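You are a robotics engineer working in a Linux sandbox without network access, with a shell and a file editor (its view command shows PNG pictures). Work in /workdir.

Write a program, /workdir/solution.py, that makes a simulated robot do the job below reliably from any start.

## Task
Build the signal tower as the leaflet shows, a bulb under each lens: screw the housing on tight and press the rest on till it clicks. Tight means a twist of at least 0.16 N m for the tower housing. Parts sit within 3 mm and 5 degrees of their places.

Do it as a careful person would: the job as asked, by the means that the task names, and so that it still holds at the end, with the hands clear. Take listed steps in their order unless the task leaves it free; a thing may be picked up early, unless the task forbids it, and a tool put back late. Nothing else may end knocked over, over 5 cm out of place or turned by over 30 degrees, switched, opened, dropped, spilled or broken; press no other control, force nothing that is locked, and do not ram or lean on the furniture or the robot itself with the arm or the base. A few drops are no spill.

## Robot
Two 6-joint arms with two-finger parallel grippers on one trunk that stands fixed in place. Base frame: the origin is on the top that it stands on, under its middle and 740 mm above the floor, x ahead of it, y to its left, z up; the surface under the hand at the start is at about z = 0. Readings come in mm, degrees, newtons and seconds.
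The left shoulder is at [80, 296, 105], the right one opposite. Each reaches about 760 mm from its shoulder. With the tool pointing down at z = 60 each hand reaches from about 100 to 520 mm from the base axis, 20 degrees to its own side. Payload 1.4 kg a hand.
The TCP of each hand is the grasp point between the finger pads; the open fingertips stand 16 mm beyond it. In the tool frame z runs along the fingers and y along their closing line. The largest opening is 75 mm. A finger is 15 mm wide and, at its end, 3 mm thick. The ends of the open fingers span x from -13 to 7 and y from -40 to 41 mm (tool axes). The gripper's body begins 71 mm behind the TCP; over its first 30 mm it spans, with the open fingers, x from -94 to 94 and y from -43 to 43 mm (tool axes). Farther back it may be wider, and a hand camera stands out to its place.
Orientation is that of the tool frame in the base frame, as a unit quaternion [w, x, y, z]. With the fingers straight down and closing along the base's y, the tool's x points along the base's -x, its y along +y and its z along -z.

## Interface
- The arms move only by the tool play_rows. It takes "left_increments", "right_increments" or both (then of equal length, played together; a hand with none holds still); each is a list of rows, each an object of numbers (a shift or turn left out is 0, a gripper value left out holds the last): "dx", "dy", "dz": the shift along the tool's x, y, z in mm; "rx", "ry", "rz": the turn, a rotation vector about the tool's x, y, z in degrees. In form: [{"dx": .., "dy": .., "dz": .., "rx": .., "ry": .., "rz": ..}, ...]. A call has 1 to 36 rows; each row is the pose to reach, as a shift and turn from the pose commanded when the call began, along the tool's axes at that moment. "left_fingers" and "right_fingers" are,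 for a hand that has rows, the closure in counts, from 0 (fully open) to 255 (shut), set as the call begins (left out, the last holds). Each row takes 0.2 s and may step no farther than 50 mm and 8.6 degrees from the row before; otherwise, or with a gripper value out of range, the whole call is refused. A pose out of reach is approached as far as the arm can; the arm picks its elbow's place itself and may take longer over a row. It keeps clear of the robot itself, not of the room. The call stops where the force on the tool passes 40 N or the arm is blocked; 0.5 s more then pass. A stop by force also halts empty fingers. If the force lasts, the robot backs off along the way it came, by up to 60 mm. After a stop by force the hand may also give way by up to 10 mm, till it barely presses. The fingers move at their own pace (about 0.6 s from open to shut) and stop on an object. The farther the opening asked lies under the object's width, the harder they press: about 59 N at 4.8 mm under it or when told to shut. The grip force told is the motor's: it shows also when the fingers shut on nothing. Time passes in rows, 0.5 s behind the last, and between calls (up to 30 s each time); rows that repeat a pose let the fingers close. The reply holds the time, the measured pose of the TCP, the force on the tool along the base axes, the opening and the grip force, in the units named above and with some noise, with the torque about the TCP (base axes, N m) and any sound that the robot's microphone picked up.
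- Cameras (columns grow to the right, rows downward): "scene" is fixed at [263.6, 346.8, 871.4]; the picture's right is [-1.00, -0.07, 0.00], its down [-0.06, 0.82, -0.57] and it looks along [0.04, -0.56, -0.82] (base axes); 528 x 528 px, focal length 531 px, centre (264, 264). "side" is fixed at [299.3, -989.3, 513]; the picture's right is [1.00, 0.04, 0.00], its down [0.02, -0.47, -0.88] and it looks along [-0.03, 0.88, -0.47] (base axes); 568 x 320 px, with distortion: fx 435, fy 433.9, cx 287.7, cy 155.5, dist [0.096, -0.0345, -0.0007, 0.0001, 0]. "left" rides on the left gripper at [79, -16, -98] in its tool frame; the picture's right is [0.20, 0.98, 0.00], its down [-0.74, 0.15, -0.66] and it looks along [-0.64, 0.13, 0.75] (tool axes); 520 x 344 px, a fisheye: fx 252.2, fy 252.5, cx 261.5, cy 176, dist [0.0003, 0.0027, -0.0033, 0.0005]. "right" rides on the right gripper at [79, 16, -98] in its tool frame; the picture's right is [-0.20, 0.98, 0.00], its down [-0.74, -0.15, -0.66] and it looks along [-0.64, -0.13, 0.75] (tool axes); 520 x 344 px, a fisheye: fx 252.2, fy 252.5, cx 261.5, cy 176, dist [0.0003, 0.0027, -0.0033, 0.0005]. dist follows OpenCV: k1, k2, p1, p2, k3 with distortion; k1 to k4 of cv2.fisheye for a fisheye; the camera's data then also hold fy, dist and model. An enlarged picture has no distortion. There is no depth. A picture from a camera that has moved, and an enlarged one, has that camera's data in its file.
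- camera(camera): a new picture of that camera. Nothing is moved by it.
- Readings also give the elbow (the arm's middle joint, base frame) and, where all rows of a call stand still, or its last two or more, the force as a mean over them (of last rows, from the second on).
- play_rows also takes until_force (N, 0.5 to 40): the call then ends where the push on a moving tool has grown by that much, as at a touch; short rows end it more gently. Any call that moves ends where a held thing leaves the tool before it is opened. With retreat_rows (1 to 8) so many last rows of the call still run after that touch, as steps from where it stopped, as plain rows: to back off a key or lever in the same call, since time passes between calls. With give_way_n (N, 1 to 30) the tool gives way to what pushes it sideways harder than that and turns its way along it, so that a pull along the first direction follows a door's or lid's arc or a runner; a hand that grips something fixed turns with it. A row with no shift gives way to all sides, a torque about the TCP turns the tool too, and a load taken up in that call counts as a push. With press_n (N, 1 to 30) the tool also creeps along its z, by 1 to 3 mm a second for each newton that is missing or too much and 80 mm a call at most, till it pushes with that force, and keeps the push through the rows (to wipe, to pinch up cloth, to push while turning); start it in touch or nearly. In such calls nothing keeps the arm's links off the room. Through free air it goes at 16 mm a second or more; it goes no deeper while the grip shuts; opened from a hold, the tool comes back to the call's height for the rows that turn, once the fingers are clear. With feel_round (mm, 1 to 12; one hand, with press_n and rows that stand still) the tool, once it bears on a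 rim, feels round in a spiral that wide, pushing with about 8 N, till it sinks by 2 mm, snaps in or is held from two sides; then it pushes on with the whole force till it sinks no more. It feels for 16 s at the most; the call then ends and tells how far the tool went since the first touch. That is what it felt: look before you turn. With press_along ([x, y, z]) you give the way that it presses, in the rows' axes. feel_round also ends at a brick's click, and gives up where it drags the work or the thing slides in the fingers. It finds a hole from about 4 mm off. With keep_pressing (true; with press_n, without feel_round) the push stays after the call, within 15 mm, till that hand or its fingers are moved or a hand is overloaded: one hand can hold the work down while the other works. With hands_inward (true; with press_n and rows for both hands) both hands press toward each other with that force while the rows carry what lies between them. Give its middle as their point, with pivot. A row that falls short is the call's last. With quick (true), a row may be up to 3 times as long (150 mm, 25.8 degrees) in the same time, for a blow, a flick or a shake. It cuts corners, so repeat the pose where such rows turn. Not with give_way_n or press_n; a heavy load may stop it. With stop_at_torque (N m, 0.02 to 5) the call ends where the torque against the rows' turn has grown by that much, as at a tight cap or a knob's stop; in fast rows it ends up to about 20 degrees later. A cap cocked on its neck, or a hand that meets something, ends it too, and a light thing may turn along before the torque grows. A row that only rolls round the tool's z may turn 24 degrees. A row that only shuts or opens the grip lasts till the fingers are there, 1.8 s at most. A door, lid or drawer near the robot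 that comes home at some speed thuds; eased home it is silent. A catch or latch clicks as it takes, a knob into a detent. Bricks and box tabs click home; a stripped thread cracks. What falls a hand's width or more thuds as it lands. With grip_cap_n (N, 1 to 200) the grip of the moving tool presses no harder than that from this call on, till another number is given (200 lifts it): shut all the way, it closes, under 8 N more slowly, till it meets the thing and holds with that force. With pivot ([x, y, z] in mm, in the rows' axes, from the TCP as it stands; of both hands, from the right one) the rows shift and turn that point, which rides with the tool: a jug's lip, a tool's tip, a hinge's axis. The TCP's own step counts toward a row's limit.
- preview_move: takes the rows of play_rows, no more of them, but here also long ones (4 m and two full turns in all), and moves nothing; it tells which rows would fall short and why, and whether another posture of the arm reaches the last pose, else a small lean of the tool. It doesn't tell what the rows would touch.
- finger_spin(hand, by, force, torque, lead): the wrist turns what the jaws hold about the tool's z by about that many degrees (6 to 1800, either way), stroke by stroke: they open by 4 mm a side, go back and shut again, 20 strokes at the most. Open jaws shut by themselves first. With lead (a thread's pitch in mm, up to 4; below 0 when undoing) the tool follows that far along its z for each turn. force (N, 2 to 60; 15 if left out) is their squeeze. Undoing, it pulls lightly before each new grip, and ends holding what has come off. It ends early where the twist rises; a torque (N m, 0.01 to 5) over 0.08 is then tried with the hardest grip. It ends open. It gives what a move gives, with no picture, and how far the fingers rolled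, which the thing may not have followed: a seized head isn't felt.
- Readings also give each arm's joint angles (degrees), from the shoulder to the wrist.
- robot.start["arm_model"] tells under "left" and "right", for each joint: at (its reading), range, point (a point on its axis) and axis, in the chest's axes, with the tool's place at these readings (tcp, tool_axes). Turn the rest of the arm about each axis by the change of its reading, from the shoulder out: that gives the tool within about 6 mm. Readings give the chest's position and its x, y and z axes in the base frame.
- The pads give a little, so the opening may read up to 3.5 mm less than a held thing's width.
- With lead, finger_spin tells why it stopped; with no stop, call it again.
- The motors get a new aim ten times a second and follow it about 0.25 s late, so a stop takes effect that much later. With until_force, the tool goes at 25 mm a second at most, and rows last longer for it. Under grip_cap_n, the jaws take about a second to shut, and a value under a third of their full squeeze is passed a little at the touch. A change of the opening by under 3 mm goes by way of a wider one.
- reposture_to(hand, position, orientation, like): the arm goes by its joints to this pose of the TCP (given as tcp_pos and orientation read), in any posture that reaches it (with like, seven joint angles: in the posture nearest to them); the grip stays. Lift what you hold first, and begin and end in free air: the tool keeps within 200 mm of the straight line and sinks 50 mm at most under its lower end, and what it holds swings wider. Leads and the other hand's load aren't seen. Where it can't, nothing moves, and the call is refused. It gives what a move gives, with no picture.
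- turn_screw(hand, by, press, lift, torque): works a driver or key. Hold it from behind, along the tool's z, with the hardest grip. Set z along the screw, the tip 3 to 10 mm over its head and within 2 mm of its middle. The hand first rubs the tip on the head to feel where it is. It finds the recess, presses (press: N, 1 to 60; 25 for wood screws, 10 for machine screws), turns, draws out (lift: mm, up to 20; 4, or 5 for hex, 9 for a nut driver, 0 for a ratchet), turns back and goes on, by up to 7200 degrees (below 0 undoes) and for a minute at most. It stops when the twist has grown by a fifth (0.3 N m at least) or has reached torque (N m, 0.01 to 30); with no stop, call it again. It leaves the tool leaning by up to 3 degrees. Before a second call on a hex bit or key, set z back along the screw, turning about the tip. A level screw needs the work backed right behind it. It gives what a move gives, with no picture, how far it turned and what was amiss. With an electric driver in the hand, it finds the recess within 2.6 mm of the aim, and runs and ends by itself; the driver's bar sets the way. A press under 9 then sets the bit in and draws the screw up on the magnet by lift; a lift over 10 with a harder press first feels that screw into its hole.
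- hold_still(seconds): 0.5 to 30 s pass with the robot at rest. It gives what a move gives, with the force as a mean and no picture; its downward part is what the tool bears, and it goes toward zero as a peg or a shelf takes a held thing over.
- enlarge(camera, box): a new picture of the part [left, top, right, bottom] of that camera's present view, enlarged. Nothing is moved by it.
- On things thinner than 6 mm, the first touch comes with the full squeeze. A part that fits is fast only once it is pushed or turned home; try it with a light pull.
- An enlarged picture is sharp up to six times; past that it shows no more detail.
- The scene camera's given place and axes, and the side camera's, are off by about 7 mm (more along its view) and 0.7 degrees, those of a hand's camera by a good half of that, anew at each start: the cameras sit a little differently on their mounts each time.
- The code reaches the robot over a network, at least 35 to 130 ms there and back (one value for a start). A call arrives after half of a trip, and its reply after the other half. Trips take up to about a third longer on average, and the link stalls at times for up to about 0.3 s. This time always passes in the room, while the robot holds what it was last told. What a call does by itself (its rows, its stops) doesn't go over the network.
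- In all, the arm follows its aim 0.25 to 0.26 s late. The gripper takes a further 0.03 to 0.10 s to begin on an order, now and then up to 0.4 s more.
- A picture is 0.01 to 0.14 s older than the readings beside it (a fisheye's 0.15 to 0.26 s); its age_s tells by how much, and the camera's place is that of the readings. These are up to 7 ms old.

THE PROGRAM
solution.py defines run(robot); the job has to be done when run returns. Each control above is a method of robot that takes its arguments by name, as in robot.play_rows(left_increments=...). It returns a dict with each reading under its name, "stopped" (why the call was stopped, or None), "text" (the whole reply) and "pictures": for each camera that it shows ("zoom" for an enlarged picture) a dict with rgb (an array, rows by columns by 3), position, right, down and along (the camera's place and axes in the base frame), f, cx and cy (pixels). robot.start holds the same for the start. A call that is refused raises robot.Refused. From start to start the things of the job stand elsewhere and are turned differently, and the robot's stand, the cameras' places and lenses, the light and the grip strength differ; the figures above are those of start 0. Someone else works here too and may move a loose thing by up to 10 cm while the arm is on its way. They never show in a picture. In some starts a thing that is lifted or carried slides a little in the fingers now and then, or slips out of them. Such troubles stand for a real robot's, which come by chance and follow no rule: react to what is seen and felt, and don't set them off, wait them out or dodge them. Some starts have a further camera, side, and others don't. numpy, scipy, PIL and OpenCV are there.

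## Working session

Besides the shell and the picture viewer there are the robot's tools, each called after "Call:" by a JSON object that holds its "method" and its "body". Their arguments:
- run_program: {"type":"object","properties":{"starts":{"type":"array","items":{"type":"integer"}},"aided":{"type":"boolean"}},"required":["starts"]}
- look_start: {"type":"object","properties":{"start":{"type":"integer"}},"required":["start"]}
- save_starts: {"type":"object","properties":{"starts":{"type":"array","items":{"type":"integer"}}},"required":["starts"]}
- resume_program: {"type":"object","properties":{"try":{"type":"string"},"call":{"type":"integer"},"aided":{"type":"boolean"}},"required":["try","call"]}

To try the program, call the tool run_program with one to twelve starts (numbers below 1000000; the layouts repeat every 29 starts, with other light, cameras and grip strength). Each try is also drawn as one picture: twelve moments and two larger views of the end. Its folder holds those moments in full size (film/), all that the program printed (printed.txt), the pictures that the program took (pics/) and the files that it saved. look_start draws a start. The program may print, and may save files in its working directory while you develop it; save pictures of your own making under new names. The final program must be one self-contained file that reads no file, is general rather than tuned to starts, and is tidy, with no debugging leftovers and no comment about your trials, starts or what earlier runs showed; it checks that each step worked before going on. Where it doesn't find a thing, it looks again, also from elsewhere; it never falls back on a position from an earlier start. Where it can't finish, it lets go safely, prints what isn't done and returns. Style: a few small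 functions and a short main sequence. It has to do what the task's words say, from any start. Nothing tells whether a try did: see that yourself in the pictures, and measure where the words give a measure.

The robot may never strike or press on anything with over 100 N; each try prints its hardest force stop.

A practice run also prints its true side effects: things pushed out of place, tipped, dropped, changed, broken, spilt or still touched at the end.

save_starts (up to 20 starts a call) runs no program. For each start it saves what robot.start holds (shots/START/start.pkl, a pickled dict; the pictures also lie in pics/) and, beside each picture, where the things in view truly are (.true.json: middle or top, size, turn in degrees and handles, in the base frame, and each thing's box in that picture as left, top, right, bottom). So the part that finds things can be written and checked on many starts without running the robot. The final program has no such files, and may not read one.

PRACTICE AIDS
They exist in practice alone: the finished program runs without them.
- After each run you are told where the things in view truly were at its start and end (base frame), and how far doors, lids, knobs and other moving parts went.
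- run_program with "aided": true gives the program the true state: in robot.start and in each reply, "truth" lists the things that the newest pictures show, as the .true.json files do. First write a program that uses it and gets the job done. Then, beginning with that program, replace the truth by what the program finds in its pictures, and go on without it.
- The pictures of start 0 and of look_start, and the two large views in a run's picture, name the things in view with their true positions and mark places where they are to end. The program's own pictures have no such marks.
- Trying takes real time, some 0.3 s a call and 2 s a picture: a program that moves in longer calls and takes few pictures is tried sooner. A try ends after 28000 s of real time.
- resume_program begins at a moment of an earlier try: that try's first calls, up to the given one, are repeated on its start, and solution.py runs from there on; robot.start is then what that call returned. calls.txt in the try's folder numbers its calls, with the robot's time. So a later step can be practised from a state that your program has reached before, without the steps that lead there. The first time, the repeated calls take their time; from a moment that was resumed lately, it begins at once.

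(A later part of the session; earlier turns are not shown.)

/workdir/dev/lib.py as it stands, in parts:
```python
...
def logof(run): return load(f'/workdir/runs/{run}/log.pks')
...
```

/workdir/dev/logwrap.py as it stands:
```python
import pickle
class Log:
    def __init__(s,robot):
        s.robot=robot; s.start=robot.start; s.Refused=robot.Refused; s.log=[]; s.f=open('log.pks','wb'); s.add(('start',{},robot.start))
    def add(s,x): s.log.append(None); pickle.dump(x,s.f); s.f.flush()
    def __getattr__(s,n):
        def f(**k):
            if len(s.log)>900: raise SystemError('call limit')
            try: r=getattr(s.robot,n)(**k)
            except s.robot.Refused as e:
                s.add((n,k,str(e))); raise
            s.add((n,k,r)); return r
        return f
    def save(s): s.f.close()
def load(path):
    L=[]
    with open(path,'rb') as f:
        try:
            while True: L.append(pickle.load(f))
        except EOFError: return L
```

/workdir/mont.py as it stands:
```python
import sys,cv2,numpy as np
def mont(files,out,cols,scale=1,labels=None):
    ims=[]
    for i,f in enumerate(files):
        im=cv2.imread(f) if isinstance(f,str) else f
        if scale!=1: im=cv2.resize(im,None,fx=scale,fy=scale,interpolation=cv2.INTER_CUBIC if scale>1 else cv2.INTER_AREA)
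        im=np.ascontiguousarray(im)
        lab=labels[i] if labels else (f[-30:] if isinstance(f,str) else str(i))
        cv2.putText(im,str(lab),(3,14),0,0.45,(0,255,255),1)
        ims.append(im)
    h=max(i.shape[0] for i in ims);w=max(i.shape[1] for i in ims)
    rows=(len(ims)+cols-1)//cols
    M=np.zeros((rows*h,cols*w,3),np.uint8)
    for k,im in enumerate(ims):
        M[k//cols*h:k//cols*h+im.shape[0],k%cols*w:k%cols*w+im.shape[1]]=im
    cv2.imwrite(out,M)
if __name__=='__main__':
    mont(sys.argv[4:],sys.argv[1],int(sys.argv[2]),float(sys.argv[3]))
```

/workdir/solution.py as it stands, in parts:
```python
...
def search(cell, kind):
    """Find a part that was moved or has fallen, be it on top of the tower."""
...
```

View /workdir/v/a.png

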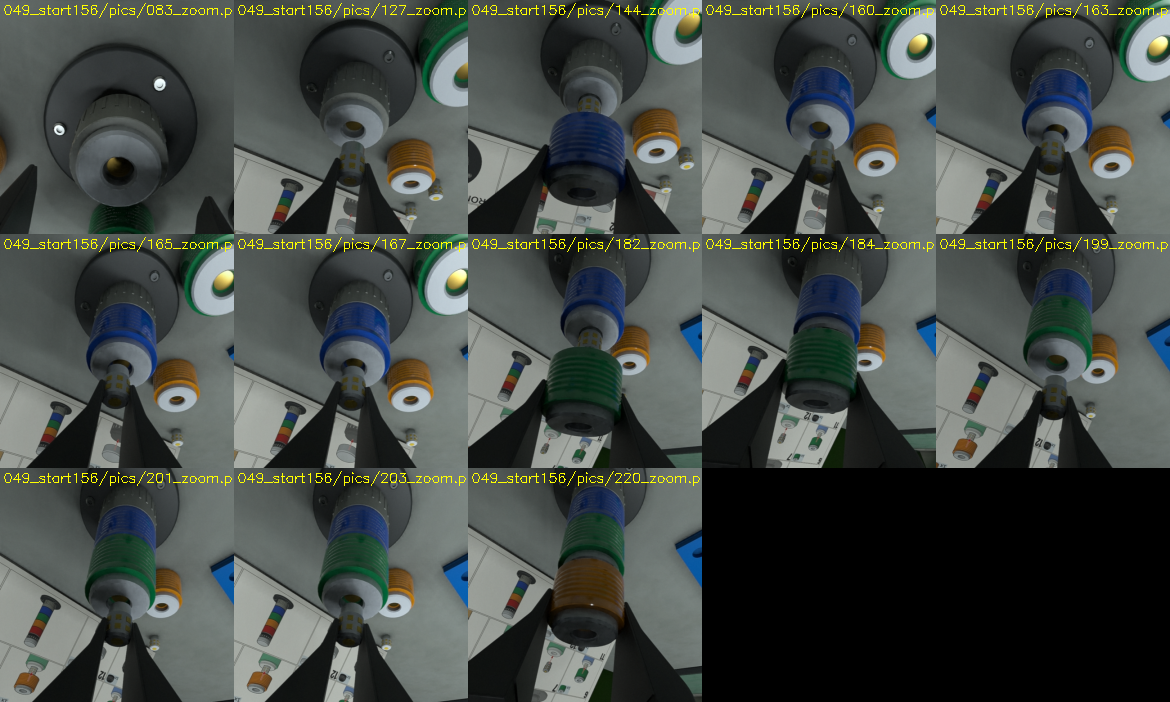

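View /workdir/runs/049_start156/film.png

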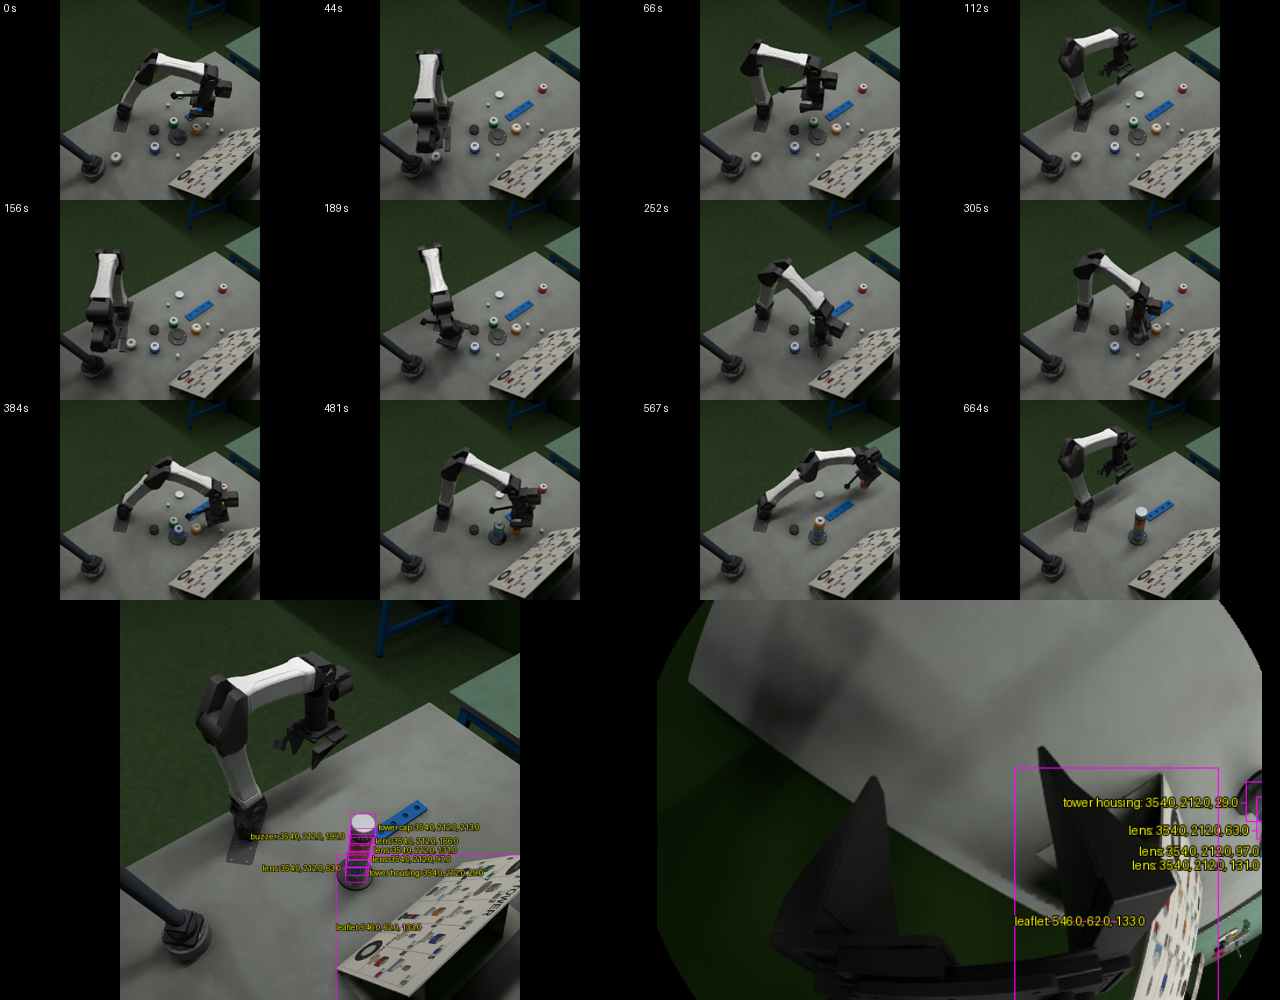

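View /workdir/runs/049_start156/pics/218_zoom.png

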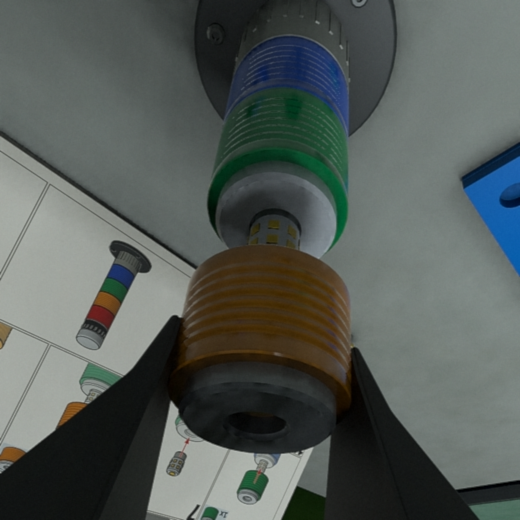

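Call:
{"method": "run_program", "body": {"starts": [162,163,164,165,166,167,168,169,170,171,172,173]}}

```text
start 162: the program ran to its end; ended at 693 s after 287 calls; force stops 0; side effects: none; picture: runs/050_start162/film.png
truly, at the start (base frame, mm): tower housing middle [199.0, 93.0, 21.0], turned -121.0 degrees; led bulb middle [554.0, 228.0, 13.0], turned -19.0 degrees; lens middle [326.0, 300.0, 21.0], turned -139.0 degrees; led bulb middle [228.0, 193.0, 13.0], turned 163.0 degrees; lens middle [245.0, 419.0, 21.0], turned -158.0 degrees; led bulb middle [601.0, 477.0, 13.0], turned -163.0 degrees; lens middle [186.0, -14.0, 21.0], turned -50.0 degrees; led bulb middle [413.0, 579.0, 13.0], turned -24.0 degrees; lens middle [495.0, 199.0, 21.0], turned -16.0 degrees; buzzer middle [407.0, 95.0, 16.0], turned -158.0 degrees; tower cap middle [618.0, 399.0, 10.0], turned -103.0 degrees; leaflet middle [594.0, 30.0, 133.0], turned -133.0 degrees
truly, at the end (base frame, mm): tower housing middle [354.0, 212.0, 29.0], turned -87.0 degrees; led bulb middle [354.0, 212.0, 90.0], turned -38.0 degrees; lens middle [354.0, 212.0, 63.0], turned -129.0 degrees; led bulb middle [354.0, 212.0, 56.0], turned 143.0 degrees; lens middle [354.0, 212.0, 97.0], turned 134.0 degrees; led bulb middle [354.0, 212.0, 124.0], turned 177.0 degrees; lens middle [354.0, 212.0, 131.0], turned -61.0 degrees; led bulb middle [354.0, 212.0, 158.0], turned -103.0 degrees; lens middle [354.0, 212.0, 166.0], turned -74.0 degrees; buzzer middle [354.0, 212.0, 195.0], turned -178.0 degrees; tower cap middle [354.0, 212.0, 213.0], turned -153.0 degrees
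Trying again: the left arm was stopped: stopped in row 13 (left hand): the held thing left the tool; the commanded pose is now the measured one.
Trying again: the right arm was stopped: stopped in row 27 (right hand): the held thing left the tool; the commanded pose is now the measured one.
The tower is built.

start 163: the program ran to its end; ended at 567 s after 253 calls; force stops 0; side effects: none; picture: runs/050_start163/film.png
truly, at the start (base frame, mm): tower housing middle [272.0, 104.0, 21.0], turned -33.0 degrees; led bulb middle [255.0, 222.0, 13.0], turned -149.0 degrees; lens middle [180.0, 9.0, 21.0], turned -148.0 degrees; led bulb middle [436.0, 264.0, 13.0], turned -145.0 degrees; lens middle [608.0, 401.0, 21.0], turned 82.0 degrees; led bulb middle [446.0, 209.0, 13.0], turned -104.0 degrees; lens middle [308.0, 329.0, 21.0], turned -116.0 degrees; led bulb middle [197.0, 302.0, 13.0], turned -29.0 degrees; lens middle [588.0, 529.0, 21.0], turned -125.0 degrees; buzzer middle [417.0, 126.0, 16.0], turned 83.0 degrees; tower cap middle [344.0, 469.0, 10.0], turned -86.0 degrees; leaflet middle [569.0, 44.0, 133.0], turned -136.0 degrees
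truly, at the end (base frame, mm): tower housing middle [354.0, 212.0, 29.0], turned 2.0 degrees; led bulb middle [354.0, 212.0, 124.0], turned -168.0 degrees; lens middle [354.0, 212.0, 63.0], turned -98.0 degrees; led bulb middle [354.0, 212.0, 90.0], turned -154.0 degrees; lens middle [354.0, 212.0, 97.0], turned 62.0 degrees; led bulb middle [354.0, 212.0, 56.0], turned -95.0 degrees; lens middle [354.0, 212.0, 131.0], turned -156.0 degrees; led bulb middle [354.0, 212.0, 158.0], turned -109.0 degrees; lens middle [354.0, 212.0, 166.0], turned -165.0 degrees; buzzer middle [354.0, 212.0, 195.0], turned 73.0 degrees; tower cap middle [354.0, 212.0, 213.0], turned -136.0 degrees; leaflet middle [569.0, 44.0, 133.0], turned -136.0 degrees
The tower is built.

start 164: the program ran to its end; ended at 564 s after 243 calls; force stops 0; side effects: none; picture: runs/050_start164/film.png
truly, at the start (base frame, mm): tower housing middle [189.0, 136.0, 21.0], turned -79.0 degrees; led bulb middle [642.0, 411.0, 13.0], turned 132.0 degrees; lens middle [234.0, -2.0, 21.0], turned -89.0 degrees; led bulb middle [307.0, 288.0, 13.0], turned -179.0 degrees; lens middle [452.0, 222.0, 21.0], turned 138.0 degrees; led bulb middle [368.0, 459.0, 13.0], turned -150.0 degrees; lens middle [123.0, -102.0, 21.0], turned 45.0 degrees; led bulb middle [365.0, 398.0, 13.0], turned -146.0 degrees; lens middle [489.0, 293.0, 21.0], turned -65.0 degrees; buzzer middle [357.0, 105.0, 16.0], turned -78.0 degrees; tower cap middle [235.0, 350.0, 10.0], turned 27.0 degrees; leaflet middle [503.0, -41.0, 133.0], turned -142.0 degrees
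truly, at the end (base frame, mm): tower housing middle [354.0, 212.0, 29.0], turned -77.0 degrees; led bulb middle [354.0, 212.0, 158.0], turned 103.0 degrees; lens middle [354.0, 212.0, 63.0], turned -49.0 degrees; led bulb middle [354.0, 212.0, 56.0], turned 161.0 degrees; lens middle [354.0, 212.0, 97.0], turned 88.0 degrees; led bulb middle [354.0, 212.0, 124.0], turned 160.0 degrees; lens middle [354.0, 212.0, 131.0], turned 105.0 degrees; led bulb middle [354.0, 212.0, 90.0], turned 174.0 degrees; lens middle [354.0, 212.0, 166.0], turned -74.0 degrees; buzzer middle [354.0, 212.0, 195.0], turned -58.0 degrees; tower cap middle [354.0, 212.0, 213.0], turned -53.0 degrees; leaflet middle [503.0, -41.0, 133.0], turned -142.0 degrees
The tower is built.

start 165: the program ran to its end; ended at 631 s after 266 calls; force stops 0; side effects: none; picture: runs/050_start165/film.png
truly, at the start (base frame, mm): tower housing middle [231.0, -387.0, 21.0], turned 162.0 degrees; led bulb middle [198.0, -145.0, 13.0], turned 132.0 degrees; lens middle [188.0, -211.0, 21.0], turned -25.0 degrees; led bulb middle [314.0, 94.0, 13.0], turned 64.0 degrees; lens middle [311.0, 244.0, 21.0], turned -111.0 degrees; led bulb middle [349.0, -180.0, 13.0], turned 144.0 degrees; lens middle [269.0, -196.0, 21.0], turned -173.0 degrees; led bulb middle [396.0, -237.0, 13.0], turned -32.0 degrees; lens middle [137.0, -131.0, 21.0], turned 76.0 degrees; buzzer middle [410.0, -453.0, 16.0], turned -120.0 degrees; tower cap middle [344.0, -27.0, 10.0], turned 157.0 degrees; leaflet middle [591.0, -22.0, 133.0], turned -94.0 degrees
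truly, at the end (base frame, mm): tower housing middle [300.0, -100.0, 29.0], turned -87.0 degrees; led bulb middle [300.0, -100.0, 90.0], turned 152.0 degrees; lens middle [300.0, -100.0, 63.0], turned -35.0 degrees; led bulb middle [300.0, -100.0, 158.0], turned 74.0 degrees; lens middle [300.0, -100.0, 97.0], turned -171.0 degrees; led bulb middle [300.0, -100.0, 56.0], turned 164.0 degrees; lens middle [300.0, -100.0, 131.0], turned 167.0 degrees; led bulb middle [300.0, -100.0, 124.0], turned -2.0 degrees; lens middle [300.0, -100.0, 166.0], turned 97.0 degrees; buzzer middle [300.0, -100.0, 195.0], turned -60.0 degrees; tower cap middle [300.0, -100.0, 213.0], turned -163.0 degrees
The tower is built.

start 166: the program ran to its end; ended at 687 s after 274 calls; force stops 0; side effects: none; picture: runs/050_start166/film.png
truly, at the start (base frame, mm): tower housing middle [149.0, 225.0, 21.0], turned -137.0 degrees; led bulb middle [398.0, 106.0, 13.0], turned -149.0 degrees; lens middle [118.0, 96.0, 21.0], turned 38.0 degrees; led bulb middle [218.0, 166.0, 13.0], turned -14.0 degrees; lens middle [361.0, 463.0, 21.0], turned 119.0 degrees; led bulb middle [241.0, 339.0, 13.0], turned 118.0 degrees; lens middle [289.0, 217.0, 21.0], turned -112.0 degrees; led bulb middle [299.0, 26.0, 13.0], turned 128.0 degrees; lens middle [638.0, 432.0, 21.0], turned 170.0 degrees; buzzer middle [127.0, -57.0, 16.0], turned -178.0 degrees; tower cap middle [516.0, 312.0, 10.0], turned -123.0 degrees; leaflet middle [526.0, -43.0, 133.0], turned -134.0 degrees
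truly, at the end (base frame, mm): tower housing middle [283.0, 141.0, 29.0], turned 164.0 degrees; led bulb middle [283.0, 141.0, 124.0], turned -138.0 degrees; lens middle [283.0, 141.0, 63.0], turned 18.0 degrees; led bulb middle [283.0, 141.0, 56.0], turned -44.0 degrees; lens middle [283.0, 141.0, 97.0], turned 49.0 degrees; led bulb middle [283.0, 141.0, 158.0], turned 28.0 degrees; lens middle [283.0, 141.0, 131.0], turned -172.0 degrees; led bulb middle [283.0, 141.0, 90.0], turned 138.0 degrees; lens middle [283.0, 141.0, 166.0], turned 130.0 degrees; buzzer middle [283.0, 141.0, 195.0], turned -138.0 degrees; tower cap middle [283.0, 141.0, 213.0], turned -163.0 degrees; leaflet middle [526.0, -43.0, 133.0], turned -134.0 degrees
Trying again: the orange is not where it was.
The tower is built.

start 167: the program ran to its end; ended at 532 s after 227 calls; force stops 0; side effects: none; picture: runs/050_start167/film.png
truly, at the start (base frame, mm): tower housing middle [349.0, 83.0, 21.0], turned -127.0 degrees; led bulb middle [403.0, 405.0, 13.0], turned 169.0 degrees; lens middle [177.0, -64.0, 21.0], turned 27.0 degrees; led bulb middle [510.0, 299.0, 13.0], turned -127.0 degrees; lens middle [657.0, 390.0, 21.0], turned -7.0 degrees; led bulb middle [511.0, 212.0, 13.0], turned -124.0 degrees; lens middle [250.0, 184.0, 21.0], turned 79.0 degrees; led bulb middle [514.0, 360.0, 13.0], turned -170.0 degrees; lens middle [441.0, 121.0, 21.0], turned -131.0 degrees; buzzer middle [234.0, 346.0, 16.0], turned 24.0 degrees; tower cap middle [425.0, 494.0, 10.0], turned 133.0 degrees; leaflet middle [605.0, 58.0, 133.0], turned -135.0 degrees
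truly, at the end (base frame, mm): tower housing middle [354.0, 212.0, 29.0], turned -113.0 degrees; led bulb middle [354.0, 212.0, 124.0], turned 119.0 degrees; lens middle [354.0, 212.0, 63.0], turned 87.0 degrees; led bulb middle [354.0, 212.0, 90.0], turned -147.0 degrees; lens middle [354.0, 212.0, 97.0], turned -28.0 degrees; led bulb middle [354.0, 212.0, 56.0], turned -134.0 degrees; lens middle [354.0, 212.0, 131.0], turned 59.0 degrees; led bulb middle [354.0, 212.0, 158.0], turned -170.0 degrees; lens middle [354.0, 212.0, 166.0], turned -141.0 degrees; buzzer middle [354.0, 212.0, 195.0], turned -55.0 degrees; tower cap middle [354.0, 212.0, 213.0], turned 83.0 degrees
The tower is built.

start 168: the program ran to its end; ended at 629 s after 264 calls; force stops 0; side effects: none; picture: runs/050_start168/film.png
truly, at the start (base frame, mm): tower housing middle [306.0, 73.0, 21.0], turned 30.0 degrees; led bulb middle [361.0, 292.0, 13.0], turned -139.0 degrees; lens middle [421.0, 166.0, 21.0], turned 0.0 degrees; led bulb middle [564.0, 301.0, 13.0], turned -156.0 degrees; lens middle [501.0, 239.0, 21.0], turned 64.0 degrees; led bulb middle [712.0, 419.0, 13.0], turned 80.0 degrees; lens middle [123.0, 72.0, 21.0], turned 127.0 degrees; led bulb middle [656.0, 372.0, 13.0], turned -171.0 degrees; lens middle [490.0, 558.0, 21.0], turned -64.0 degrees; buzzer middle [202.0, 212.0, 16.0], turned 178.0 degrees; tower cap middle [344.0, 408.0, 10.0], turned -51.0 degrees; leaflet middle [573.0, 31.0, 133.0], turned -146.0 degrees
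truly, at the end (base frame, mm): tower housing middle [354.0, 212.0, 29.0], turned 45.0 degrees; led bulb middle [354.0, 212.0, 56.0], turned -178.0 degrees; lens middle [354.0, 212.0, 63.0], turned 1.0 degrees; led bulb middle [354.0, 212.0, 90.0], turned -176.0 degrees; lens middle [354.0, 212.0, 97.0], turned 83.0 degrees; led bulb middle [354.0, 212.0, 158.0], turned 71.0 degrees; lens middle [354.0, 212.0, 131.0], turned 157.0 degrees; led bulb middle [354.0, 212.0, 124.0], turned 169.0 degrees; lens middle [354.0, 212.0, 166.0], turned -114.0 degrees; buzzer middle [354.0, 212.0, 195.0], turned 138.0 degrees; tower cap middle [354.0, 212.0, 213.0], turned -91.0 degrees; leaflet middle [573.0, 31.0, 133.0], turned -146.0 degrees
The tower is built.

start 169: the program ran to its end; ended at 541 s after 229 calls; force stops 0; side effects: none; picture: runs/050_start169/film.png
truly, at the start (base frame, mm): tower housing middle [267.0, 34.0, 21.0], turned -102.0 degrees; led bulb middle [596.0, 403.0, 13.0], turned -9.0 degrees; lens middle [345.0, 130.0, 21.0], turned 35.0 degrees; led bulb middle [480.0, 533.0, 13.0], turned 50.0 degrees; lens middle [296.0, 468.0, 21.0], turned -65.0 degrees; led bulb middle [520.0, 344.0, 13.0], turned 56.0 degrees; lens middle [134.0, 5.0, 21.0], turned 10.0 degrees; led bulb middle [472.0, 318.0, 13.0], turned 60.0 degrees; lens middle [423.0, 471.0, 21.0], turned -30.0 degrees; buzzer middle [359.0, 315.0, 16.0], turned 53.0 degrees; tower cap middle [541.0, 274.0, 10.0], turned 154.0 degrees; leaflet middle [528.0, 15.0, 133.0], turned -128.0 degrees
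truly, at the end (base frame, mm): tower housing middle [354.0, 212.0, 29.0], turned -99.0 degrees; led bulb middle [354.0, 212.0, 124.0], turned -39.0 degrees; lens middle [354.0, 212.0, 63.0], turned 85.0 degrees; led bulb middle [354.0, 212.0, 158.0], turned 0.0 degrees; lens middle [354.0, 212.0, 97.0], turned -124.0 degrees; led bulb middle [354.0, 212.0, 90.0], turned 46.0 degrees; lens middle [354.0, 212.0, 131.0], turned 70.0 degrees; led bulb middle [354.0, 212.0, 56.0], turned 71.0 degrees; lens middle [354.0, 212.0, 166.0], turned -50.0 degrees; buzzer middle [354.0, 212.0, 195.0], turned 33.0 degrees; tower cap middle [354.0, 212.0, 213.0], turned 133.0 degrees; leaflet middle [528.0, 15.0, 133.0], turned -128.0 degrees
The tower is built.

start 170: the program ran to its end; ended at 677 s after 273 calls; force stops 0; side effects: none; picture: runs/050_start170/film.png
truly, at the start (base frame, mm): tower housing middle [235.0, 309.0, 21.0], turned -117.0 degrees; led bulb middle [405.0, 145.0, 13.0], turned -132.0 degrees; lens middle [151.0, -94.0, 21.0], turned 1.0 degrees; led bulb middle [627.0, 518.0, 13.0], turned 55.0 degrees; lens middle [581.0, 388.0, 21.0], turned 128.0 degrees; led bulb middle [381.0, 110.0, 13.0], turned -177.0 degrees; lens middle [117.0, 180.0, 21.0], turned 134.0 degrees; led bulb middle [279.0, 188.0, 13.0], turned -81.0 degrees; lens middle [324.0, 497.0, 21.0], turned -125.0 degrees; buzzer middle [473.0, 271.0, 16.0], turned 58.0 degrees; tower cap middle [682.0, 325.0, 10.0], turned -53.0 degrees; leaflet middle [520.0, 1.0, 133.0], turned -129.0 degrees
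truly, at the end (base frame, mm): tower housing middle [354.0, 212.0, 29.0], turned -173.0 degrees; led bulb middle [354.0, 212.0, 90.0], turned -152.0 degrees; lens middle [354.0, 212.0, 63.0], turned 61.0 degrees; led bulb middle [354.0, 212.0, 158.0], turned 25.0 degrees; lens middle [354.0, 212.0, 97.0], turned 117.0 degrees; led bulb middle [354.0, 212.0, 124.0], turned -167.0 degrees; lens middle [354.0, 212.0, 131.0], turned 94.0 degrees; led bulb middle [354.0, 212.0, 56.0], turned -90.0 degrees; lens middle [354.0, 212.0, 166.0], turned 175.0 degrees; buzzer middle [354.0, 212.0, 195.0], turned 59.0 degrees; tower cap middle [354.0, 212.0, 213.0], turned -62.0 degrees; leaflet middle [520.0, 1.0, 133.0], turned -129.0 degrees
The tower is built.

start 171: the program ran to its end; ended at 620 s after 262 calls; force stops 0; side effects: none; picture: runs/050_start171/film.png
truly, at the start (base frame, mm): tower housing middle [267.0, 340.0, 21.0], turned 130.0 degrees; led bulb middle [435.0, 246.0, 13.0], turned 89.0 degrees; lens middle [257.0, -30.0, 21.0], turned 94.0 degrees; led bulb middle [618.0, 500.0, 13.0], turned 5.0 degrees; lens middle [246.0, 251.0, 21.0], turned -13.0 degrees; led bulb middle [272.0, 79.0, 13.0], turned 159.0 degrees; lens middle [220.0, 159.0, 21.0], turned -58.0 degrees; led bulb middle [545.0, 525.0, 13.0], turned 176.0 degrees; lens middle [458.0, 509.0, 21.0], turned -52.0 degrees; buzzer middle [184.0, 69.0, 16.0], turned 124.0 degrees; tower cap middle [650.0, 437.0, 10.0], turned 15.0 degrees; leaflet middle [597.0, 90.0, 133.0], turned -123.0 degrees
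truly, at the end (base frame, mm): tower housing middle [354.0, 212.0, 29.0], turned 71.0 degrees; led bulb middle [354.0, 212.0, 56.0], turned 79.0 degrees; lens middle [354.0, 212.0, 63.0], turned 135.0 degrees; led bulb middle [354.0, 212.0, 158.0], turned -14.0 degrees; lens middle [354.0, 212.0, 97.0], turned -33.0 degrees; led bulb middle [354.0, 212.0, 90.0], turned -161.0 degrees; lens middle [354.0, 212.0, 131.0], turned -68.0 degrees; led bulb middle [354.0, 212.0, 124.0], turned 136.0 degrees; lens middle [354.0, 212.0, 166.0], turned -82.0 degrees; buzzer middle [354.0, 212.0, 195.0], turned 165.0 degrees; tower cap middle [354.0, 212.0, 213.0], turned -15.0 degrees
The tower is built.

start 172: the program ran to its end; ended at 616 s after 271 calls; force stops 0; side effects: none; picture: runs/050_start172/film.png
truly, at the start (base frame, mm): tower housing middle [224.0, 114.0, 21.0], turned -31.0 degrees; led bulb middle [257.0, 286.0, 13.0], turned 44.0 degrees; lens middle [44.0, 119.0, 21.0], turned 159.0 degrees; led bulb middle [555.0, 401.0, 13.0], turned -115.0 degrees; lens middle [568.0, 291.0, 21.0], turned 141.0 degrees; led bulb middle [326.0, 523.0, 13.0], turned 7.0 degrees; lens middle [149.0, 16.0, 21.0], turned -31.0 degrees; led bulb middle [284.0, 138.0, 13.0], turned 143.0 degrees; lens middle [673.0, 394.0, 21.0], turned -52.0 degrees; buzzer middle [459.0, 261.0, 16.0], turned 95.0 degrees; tower cap middle [378.0, 434.0, 10.0], turned 42.0 degrees; leaflet middle [617.0, 66.0, 133.0], turned -129.0 degrees
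truly, at the end (base frame, mm): tower housing middle [354.0, 212.0, 29.0], turned -25.0 degrees; led bulb middle [354.0, 212.0, 90.0], turned 4.0 degrees; lens middle [354.0, 212.0, 63.0], turned -160.0 degrees; led bulb middle [354.0, 212.0, 124.0], turned -106.0 degrees; lens middle [354.0, 212.0, 97.0], turned 131.0 degrees; led bulb middle [354.0, 212.0, 158.0], turned -42.0 degrees; lens middle [354.0, 212.0, 131.0], turned 29.0 degrees; led bulb middle [354.0, 212.0, 56.0], turned 163.0 degrees; lens middle [354.0, 212.0, 166.0], turned -62.0 degrees; buzzer middle [354.0, 212.0, 195.0], turned 95.0 degrees; tower cap middle [354.0, 212.0, 213.0], turned 2.0 degrees
Trying again: the blue is not where it was.
The tower is built.

start 173: the program ran to its end; ended at 663 s after 269 calls; force stops 0; side effects: none; picture: runs/050_start173/film.png
truly, at the start (base frame, mm): tower housing middle [241.0, -327.0, 21.0], turned -31.0 degrees; led bulb middle [329.0, 113.0, 13.0], turned -49.0 degrees; lens middle [209.0, -188.0, 21.0], turned -12.0 degrees; led bulb middle [297.0, 173.0, 13.0], turned 7.0 degrees; lens middle [105.0, 35.0, 21.0], turned -108.0 degrees; led bulb middle [143.0, -55.0, 13.0], turned 3.0 degrees; lens middle [93.0, -129.0, 21.0], turned 134.0 degrees; led bulb middle [337.0, 173.0, 13.0], turned -131.0 degrees; lens middle [288.0, -166.0, 21.0], turned -82.0 degrees; buzzer middle [270.0, 27.0, 16.0], turned 163.0 degrees; tower cap middle [430.0, 238.0, 10.0], turned -178.0 degrees; leaflet middle [523.0, -77.0, 133.0], turned -86.0 degrees
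truly, at the end (base frame, mm): tower housing middle [250.0, -50.0, 29.0], turned 83.0 degrees; led bulb middle [250.0, -50.0, 90.0], turned -39.0 degrees; lens middle [250.0, -50.0, 63.0], turned 48.0 degrees; led bulb middle [250.0, -50.0, 124.0], turned -44.0 degrees; lens middle [250.0, -50.0, 97.0], turned -118.0 degrees; led bulb middle [250.0, -50.0, 56.0], turned 24.0 degrees; lens middle [250.0, -50.0, 131.0], turned -169.0 degrees; led bulb middle [250.0, -50.0, 158.0], turned -141.0 degrees; lens middle [250.0, -50.0, 166.0], turned -61.0 degrees; buzzer middle [250.0, -50.0, 195.0], turned -167.0 degrees; tower cap middle [250.0, -50.0, 213.0], turned 131.0 degrees
Trying again: the orange is not in the fingers.
The tower is built.
```

```bash
cd /workdir; cmp solution.py dev/solution_049.py && echo same; head -3 runs/050_start173/calls.txt | cut -c1-200; ls runs/050_start173; grep -c "" runs/050_start173/calls.txt; grep -il "thud" runs/0{49,50}_*/calls.txt; echo; echo "torque stops in the logged tries (same tightening code):"; grep -h "stroke .* True" runs/04[78]_*/out.txt | python3 -c "
import sys,re,numpy as np
t=np.array([[float(x) for x in re.search(r'\[([^\]]*)\]',l).group(1).replace(',',' ').split()] for l in sys.stdin]); print(len(t),'stops; |Tz| min/median/max',np.abs(t[:,2]).min(),np.median(np.abs(t[:,2])),np.abs(t[:,2]).max())"; grep -h "stroke .* True" runs/048_start14[01]/out.txt | cut -c1-110; grep -c -i "torque" runs/050_*/calls.txt | tr '\n' ' '
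```

```text
same
1 3.0 s play_rows
2 5.7 s play_rows
3 5.8 s camera
calls.txt
film
film.png
pics
printed.txt
solution.py
269

torque stops in the logged tries (same tightening code):
48 stops; |Tz| min/median/max 0.02 0.2 0.33
  stroke 1 True [-0.04, 0.0, -0.09] [0.6, 0.2, 1.9] [356.11 214.04   5.5 ]
  stroke 1 True [0.09, 1.25, -0.26] [6.7, 1.2, 1.9] [355.76 214.09   4.19]
  stroke 172 True [-0.24, 0.02, -0.17] [-1.0, 1.9, 0.3] [355.14 221.79   7.1 ]
  stroke 10 True [-0.11, 0.14, -0.26] [1.4, 0.9, 2.3] [351.88 210.26   9.39]
runs/050_start162/calls.txt:0 runs/050_start163/calls.txt:0 runs/050_start164/calls.txt:0 runs/050_start165/calls.txt:0 runs/050_start166/calls.txt:0 runs/050_start167/calls.txt:0 runs/050_start168/calls.txt:0 runs/050_start169/calls.txt:0 runs/050_start170/calls.txt:0 runs/050_start171/calls.txt:0 runs/050_start172/calls.txt:0 runs/050_start173/calls.txt:0 
```

View /workdir/runs/050_start173/film.png

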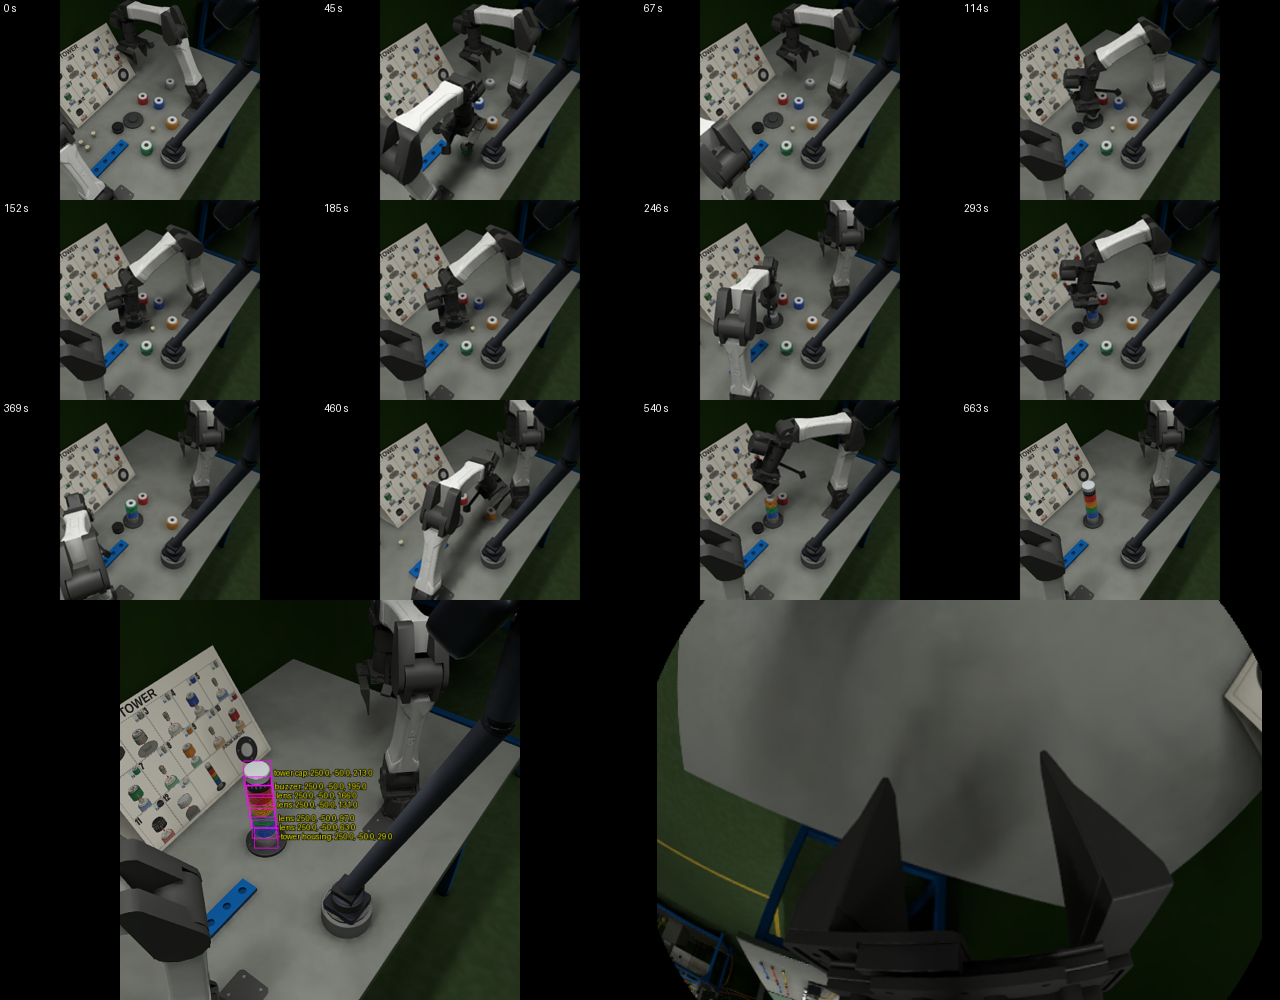

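```bash
cd /workdir/dev; python3 - <<'E'
from lib import *
import re
first=True
for run in sorted(glob.glob('/workdir/runs/04[78]_*')):
    L=logof(run.split('/')[-1]); out=[]; prev=None
    for n,k,r in L:
        if n=='play_rows' and 'stop_at_torque' in k:
            h='left' if 'left_increments' in k else 'right'
            if r['stopped']:
                if first: print(r['stopped']); first=False
                out.append('STOP'+str(re.findall(r'([\d.]+) N m',r['stopped']))+f" {prev[h+'_ft_torque'][2]:+.2f}->{r[h+'_ft_torque'][2]:+.2f}")
            else: out.append(f"{r[h+'_ft_torque'][2]:+.2f}")
        if 'left_tcp_pos' in r: prev=r
    print(run[-3:],' '.join(out[-4:]),'crack' if any('crack' in r['text'] for n,k,r in L if 'text' in r and n!='start') else ''); del L
E
cd ..; awk '$2>395 && $2<480' runs/050_start173/calls.txt | tr '\n' ';' | sed 's/play_rows/p/g' | cut -c1-900
```

```text
stopped in row 29 (left hand): the torque grew by the amount asked; the commanded pose is now the measured one
127 +0.04 +0.01 STOP[] -0.04->-0.11 STOP[] -0.03->-0.30 
128 +0.04 +0.16 STOP[] -0.18->-0.04 STOP[] -0.03->-0.15 
129 +0.03 +0.35 STOP[] -0.05->-0.23 STOP[] -0.02->-0.11 
130 +0.04 +0.27 STOP[] +0.00->-0.26 STOP[] -0.04->-0.17 
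131 +0.05 +0.04 STOP[] -0.05->-0.16 STOP[] -0.24->-0.18 
132 -0.01 +0.08 STOP[] -0.04->-0.28 STOP[] +0.04->-0.21 
133 +0.09 +0.02 STOP[] +0.02->-0.08 STOP[] -0.14->-0.26 
134 +0.05 +0.04 STOP[] -0.02->-0.02 STOP[] -0.01->-0.23 
135 +0.02 +0.02 STOP[] +0.05->-0.17 STOP[] +0.02->-0.29 
136 +0.04 +0.03 STOP[] +0.00->-0.14 STOP[] -0.17->-0.21 
137 +0.04 -0.01 STOP[] -0.04->-0.21 STOP[] -0.21->-0.21 
138 +0.07 +0.06 STOP[] -0.04->-0.05 STOP[] -0.12->-0.33 
123 +0.06 +0.05 STOP[] -0.05->-0.06 STOP[] -0.07->-0.30 
139 +0.02 +0.03 STOP[] -0.04->-0.10 STOP[] -0.29->-0.19 
140 +0.06 +0.26 STOP[] -0.05->-0.09 STOP[] -0.29->-0.26 
141 +0.07 +0.06 STOP[] -0.03->-0.17 STOP[] -0.21->-0.26 
142 +0.01 +0.22 STOP[] +0.00->-0.19 STOP[] -0.07->-0.17 
143 +0.06 -0.04 STOP[] -0.04->-0.17 STOP[] -0.09->-0.26 
144 +0.06 -0.03 STOP[] -0.03->-0.09 STOP[] -0.19->-0.26 
145 +0.04 +0.04 STOP[] -0.04->-0.22 STOP[] +0.02->-0.26 
146 +0.00 +0.07 STOP[] -0.03->-0.16 STOP[] -0.11->-0.30 
147 +0.06 +0.28 STOP[] +0.02->-0.22 STOP[] -0.04->-0.15 
148 +0.04 +0.06 STOP[] +0.00->-0.10 STOP[] -0.05->-0.32 
149 +0.01 +0.04 STOP[] -0.03->-0.25 STOP[] +0.01->-0.21 
153 395.3 s p;154 396.6 s p;155 398.4 s p;156 405.6 s p;157 405.7 s enlarge;158 407.8 s p;159 410.0 s p;160 410.1 s enlarge;161 412.0 s hold_still;162 412.0 s enlarge;163 413.9 s hold_still;164 415.4 s p;165 416.6 s p;166 418.2 s p;167 421.7 s hold_still;168 423.1 s p;169 425.1 s p;170 434.1 s p;171 440.9 s p;172 440.9 s camera;173 449.2 s p;174 455.9 s p;175 460.4 s p;176 460.5 s enlarge;177 467.5 s p;178 467.5 s enlarge;179 470.9 s p;180 471.0 s enlarge;181 473.0 s p;182 474.3 s p;183 476.3 s p;184 476.4 s enlarge;
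```

```bash
cd /workdir; P=runs/050_start173/pics; python3 mont.py v/a.png 4 0.55 $P/157_zoom.png $P/160_zoom.png $P/162_zoom.png $P/176_zoom.png; cat runs/0{49,50}_*/printed.txt | sed -E 's/(left|right) arm was stopped.*held thing left the tool.*/SLIP/' | sort | uniq -c
```

```text
      1 Not done: blue, bulb, green, bulb, orange, bulb, red, buzzer, cap (no hand can bring the blue to the tower).
      1 Not done: cap (no hand can bring the cap to the tower).
     21 The tower is built.
      1 Trying again: no hand can bring the blue to the tower.
      1 Trying again: no hand can bring the cap to the tower.
      3 Trying again: the SLIP
      2 Trying again: the blue is not where it was.
      1 Trying again: the bulb is not in the fingers.
      2 Trying again: the bulb is not where it was.
      1 Trying again: the housing is not where it was.
      1 Trying again: the orange is not in the fingers.
      1 Trying again: the orange is not where it was.[ WARN:0@0.031] global loadsave.cpp:275 findDecoder imread_('runs/050_start173/pics/160_zoom.png'): can't open/read file: check file path/integrity
Traceback (most recent call last):
  File "/workdir/mont.py", line 18, in <module>
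    mont(sys.argv[4:],sys.argv[1],int(sys.argv[2]),float(sys.argv[3]))
    ~~~~^^^^^^^^^^^^^^^^^^^^^^^^^^^^^^^^^^^^^^^^^^^^^^^^^^^^^^^^^^^^^^
  File "/workdir/mont.py", line 6, in mont
    if scale!=1: im=cv2.resize(im,None,fx=scale,fy=scale,interpolation=cv2.INTER_CUBIC if scale>1 else cv2.INTER_AREA)
                    ~~~~~~~~~~^^^^^^^^^^^^^^^^^^^^^^^^^^^^^^^^^^^^^^^^^^^^^^^^^^^^^^^^^^^^^^^^^^^^^^^^^^^^^^^^^^^^^^^^
cv2.error: OpenCV(4.12.0) /io/opencv/modules/imgproc/src/resize.cpp:4208: error: (-215:Assertion failed) !ssize.empty() in function 'resize'
```

View /workdir/v/a.png

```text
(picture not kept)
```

```bash
cd /workdir; P=runs/050_start173/pics; F=$(ls $P/1[5-7]*_zoom.png | sed -n 2,9p); echo $F | sed "s#$P/##g"; python3 mont.py v/b.png 4 0.5 $F
```

```text
152_zoom.png 154_zoom.png 157_zoom.png 164_zoom.png 168_zoom.png 172_zoom.png 174_zoom.png 176_zoom.png
```

View /workdir/v/b.png

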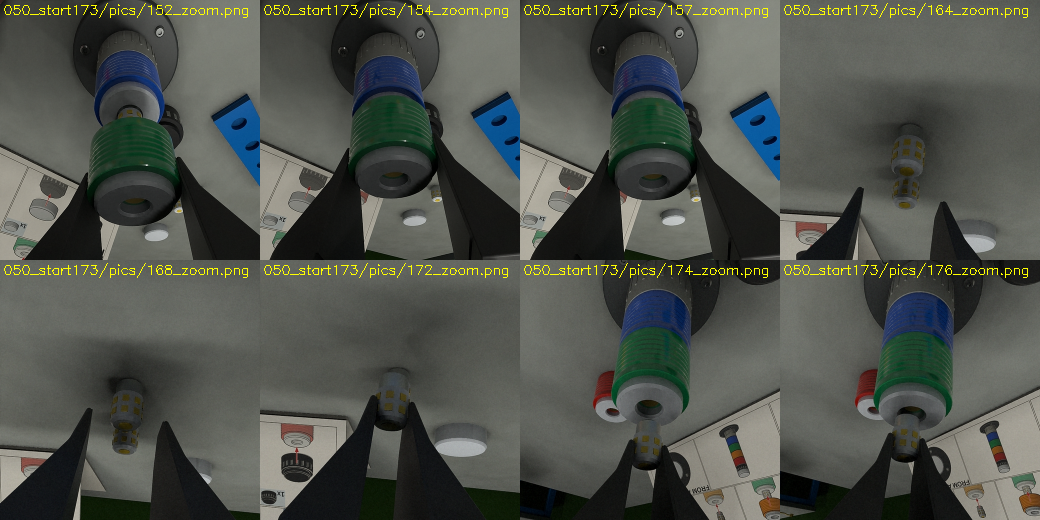

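```bash
cd /workdir; P=runs/050_start173/pics; F=$(ls $P/1[89]*_zoom.png $P/2[0-1]*_zoom.png | head -8); python3 mont.py v/b.png 4 0.5 $F
```

```text
(no output)
```

View /workdir/v/b.png

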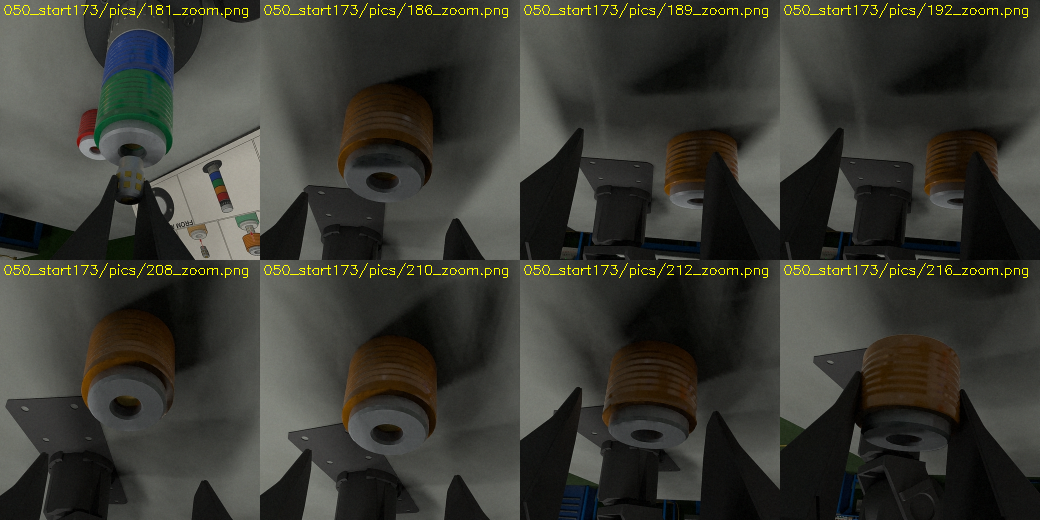

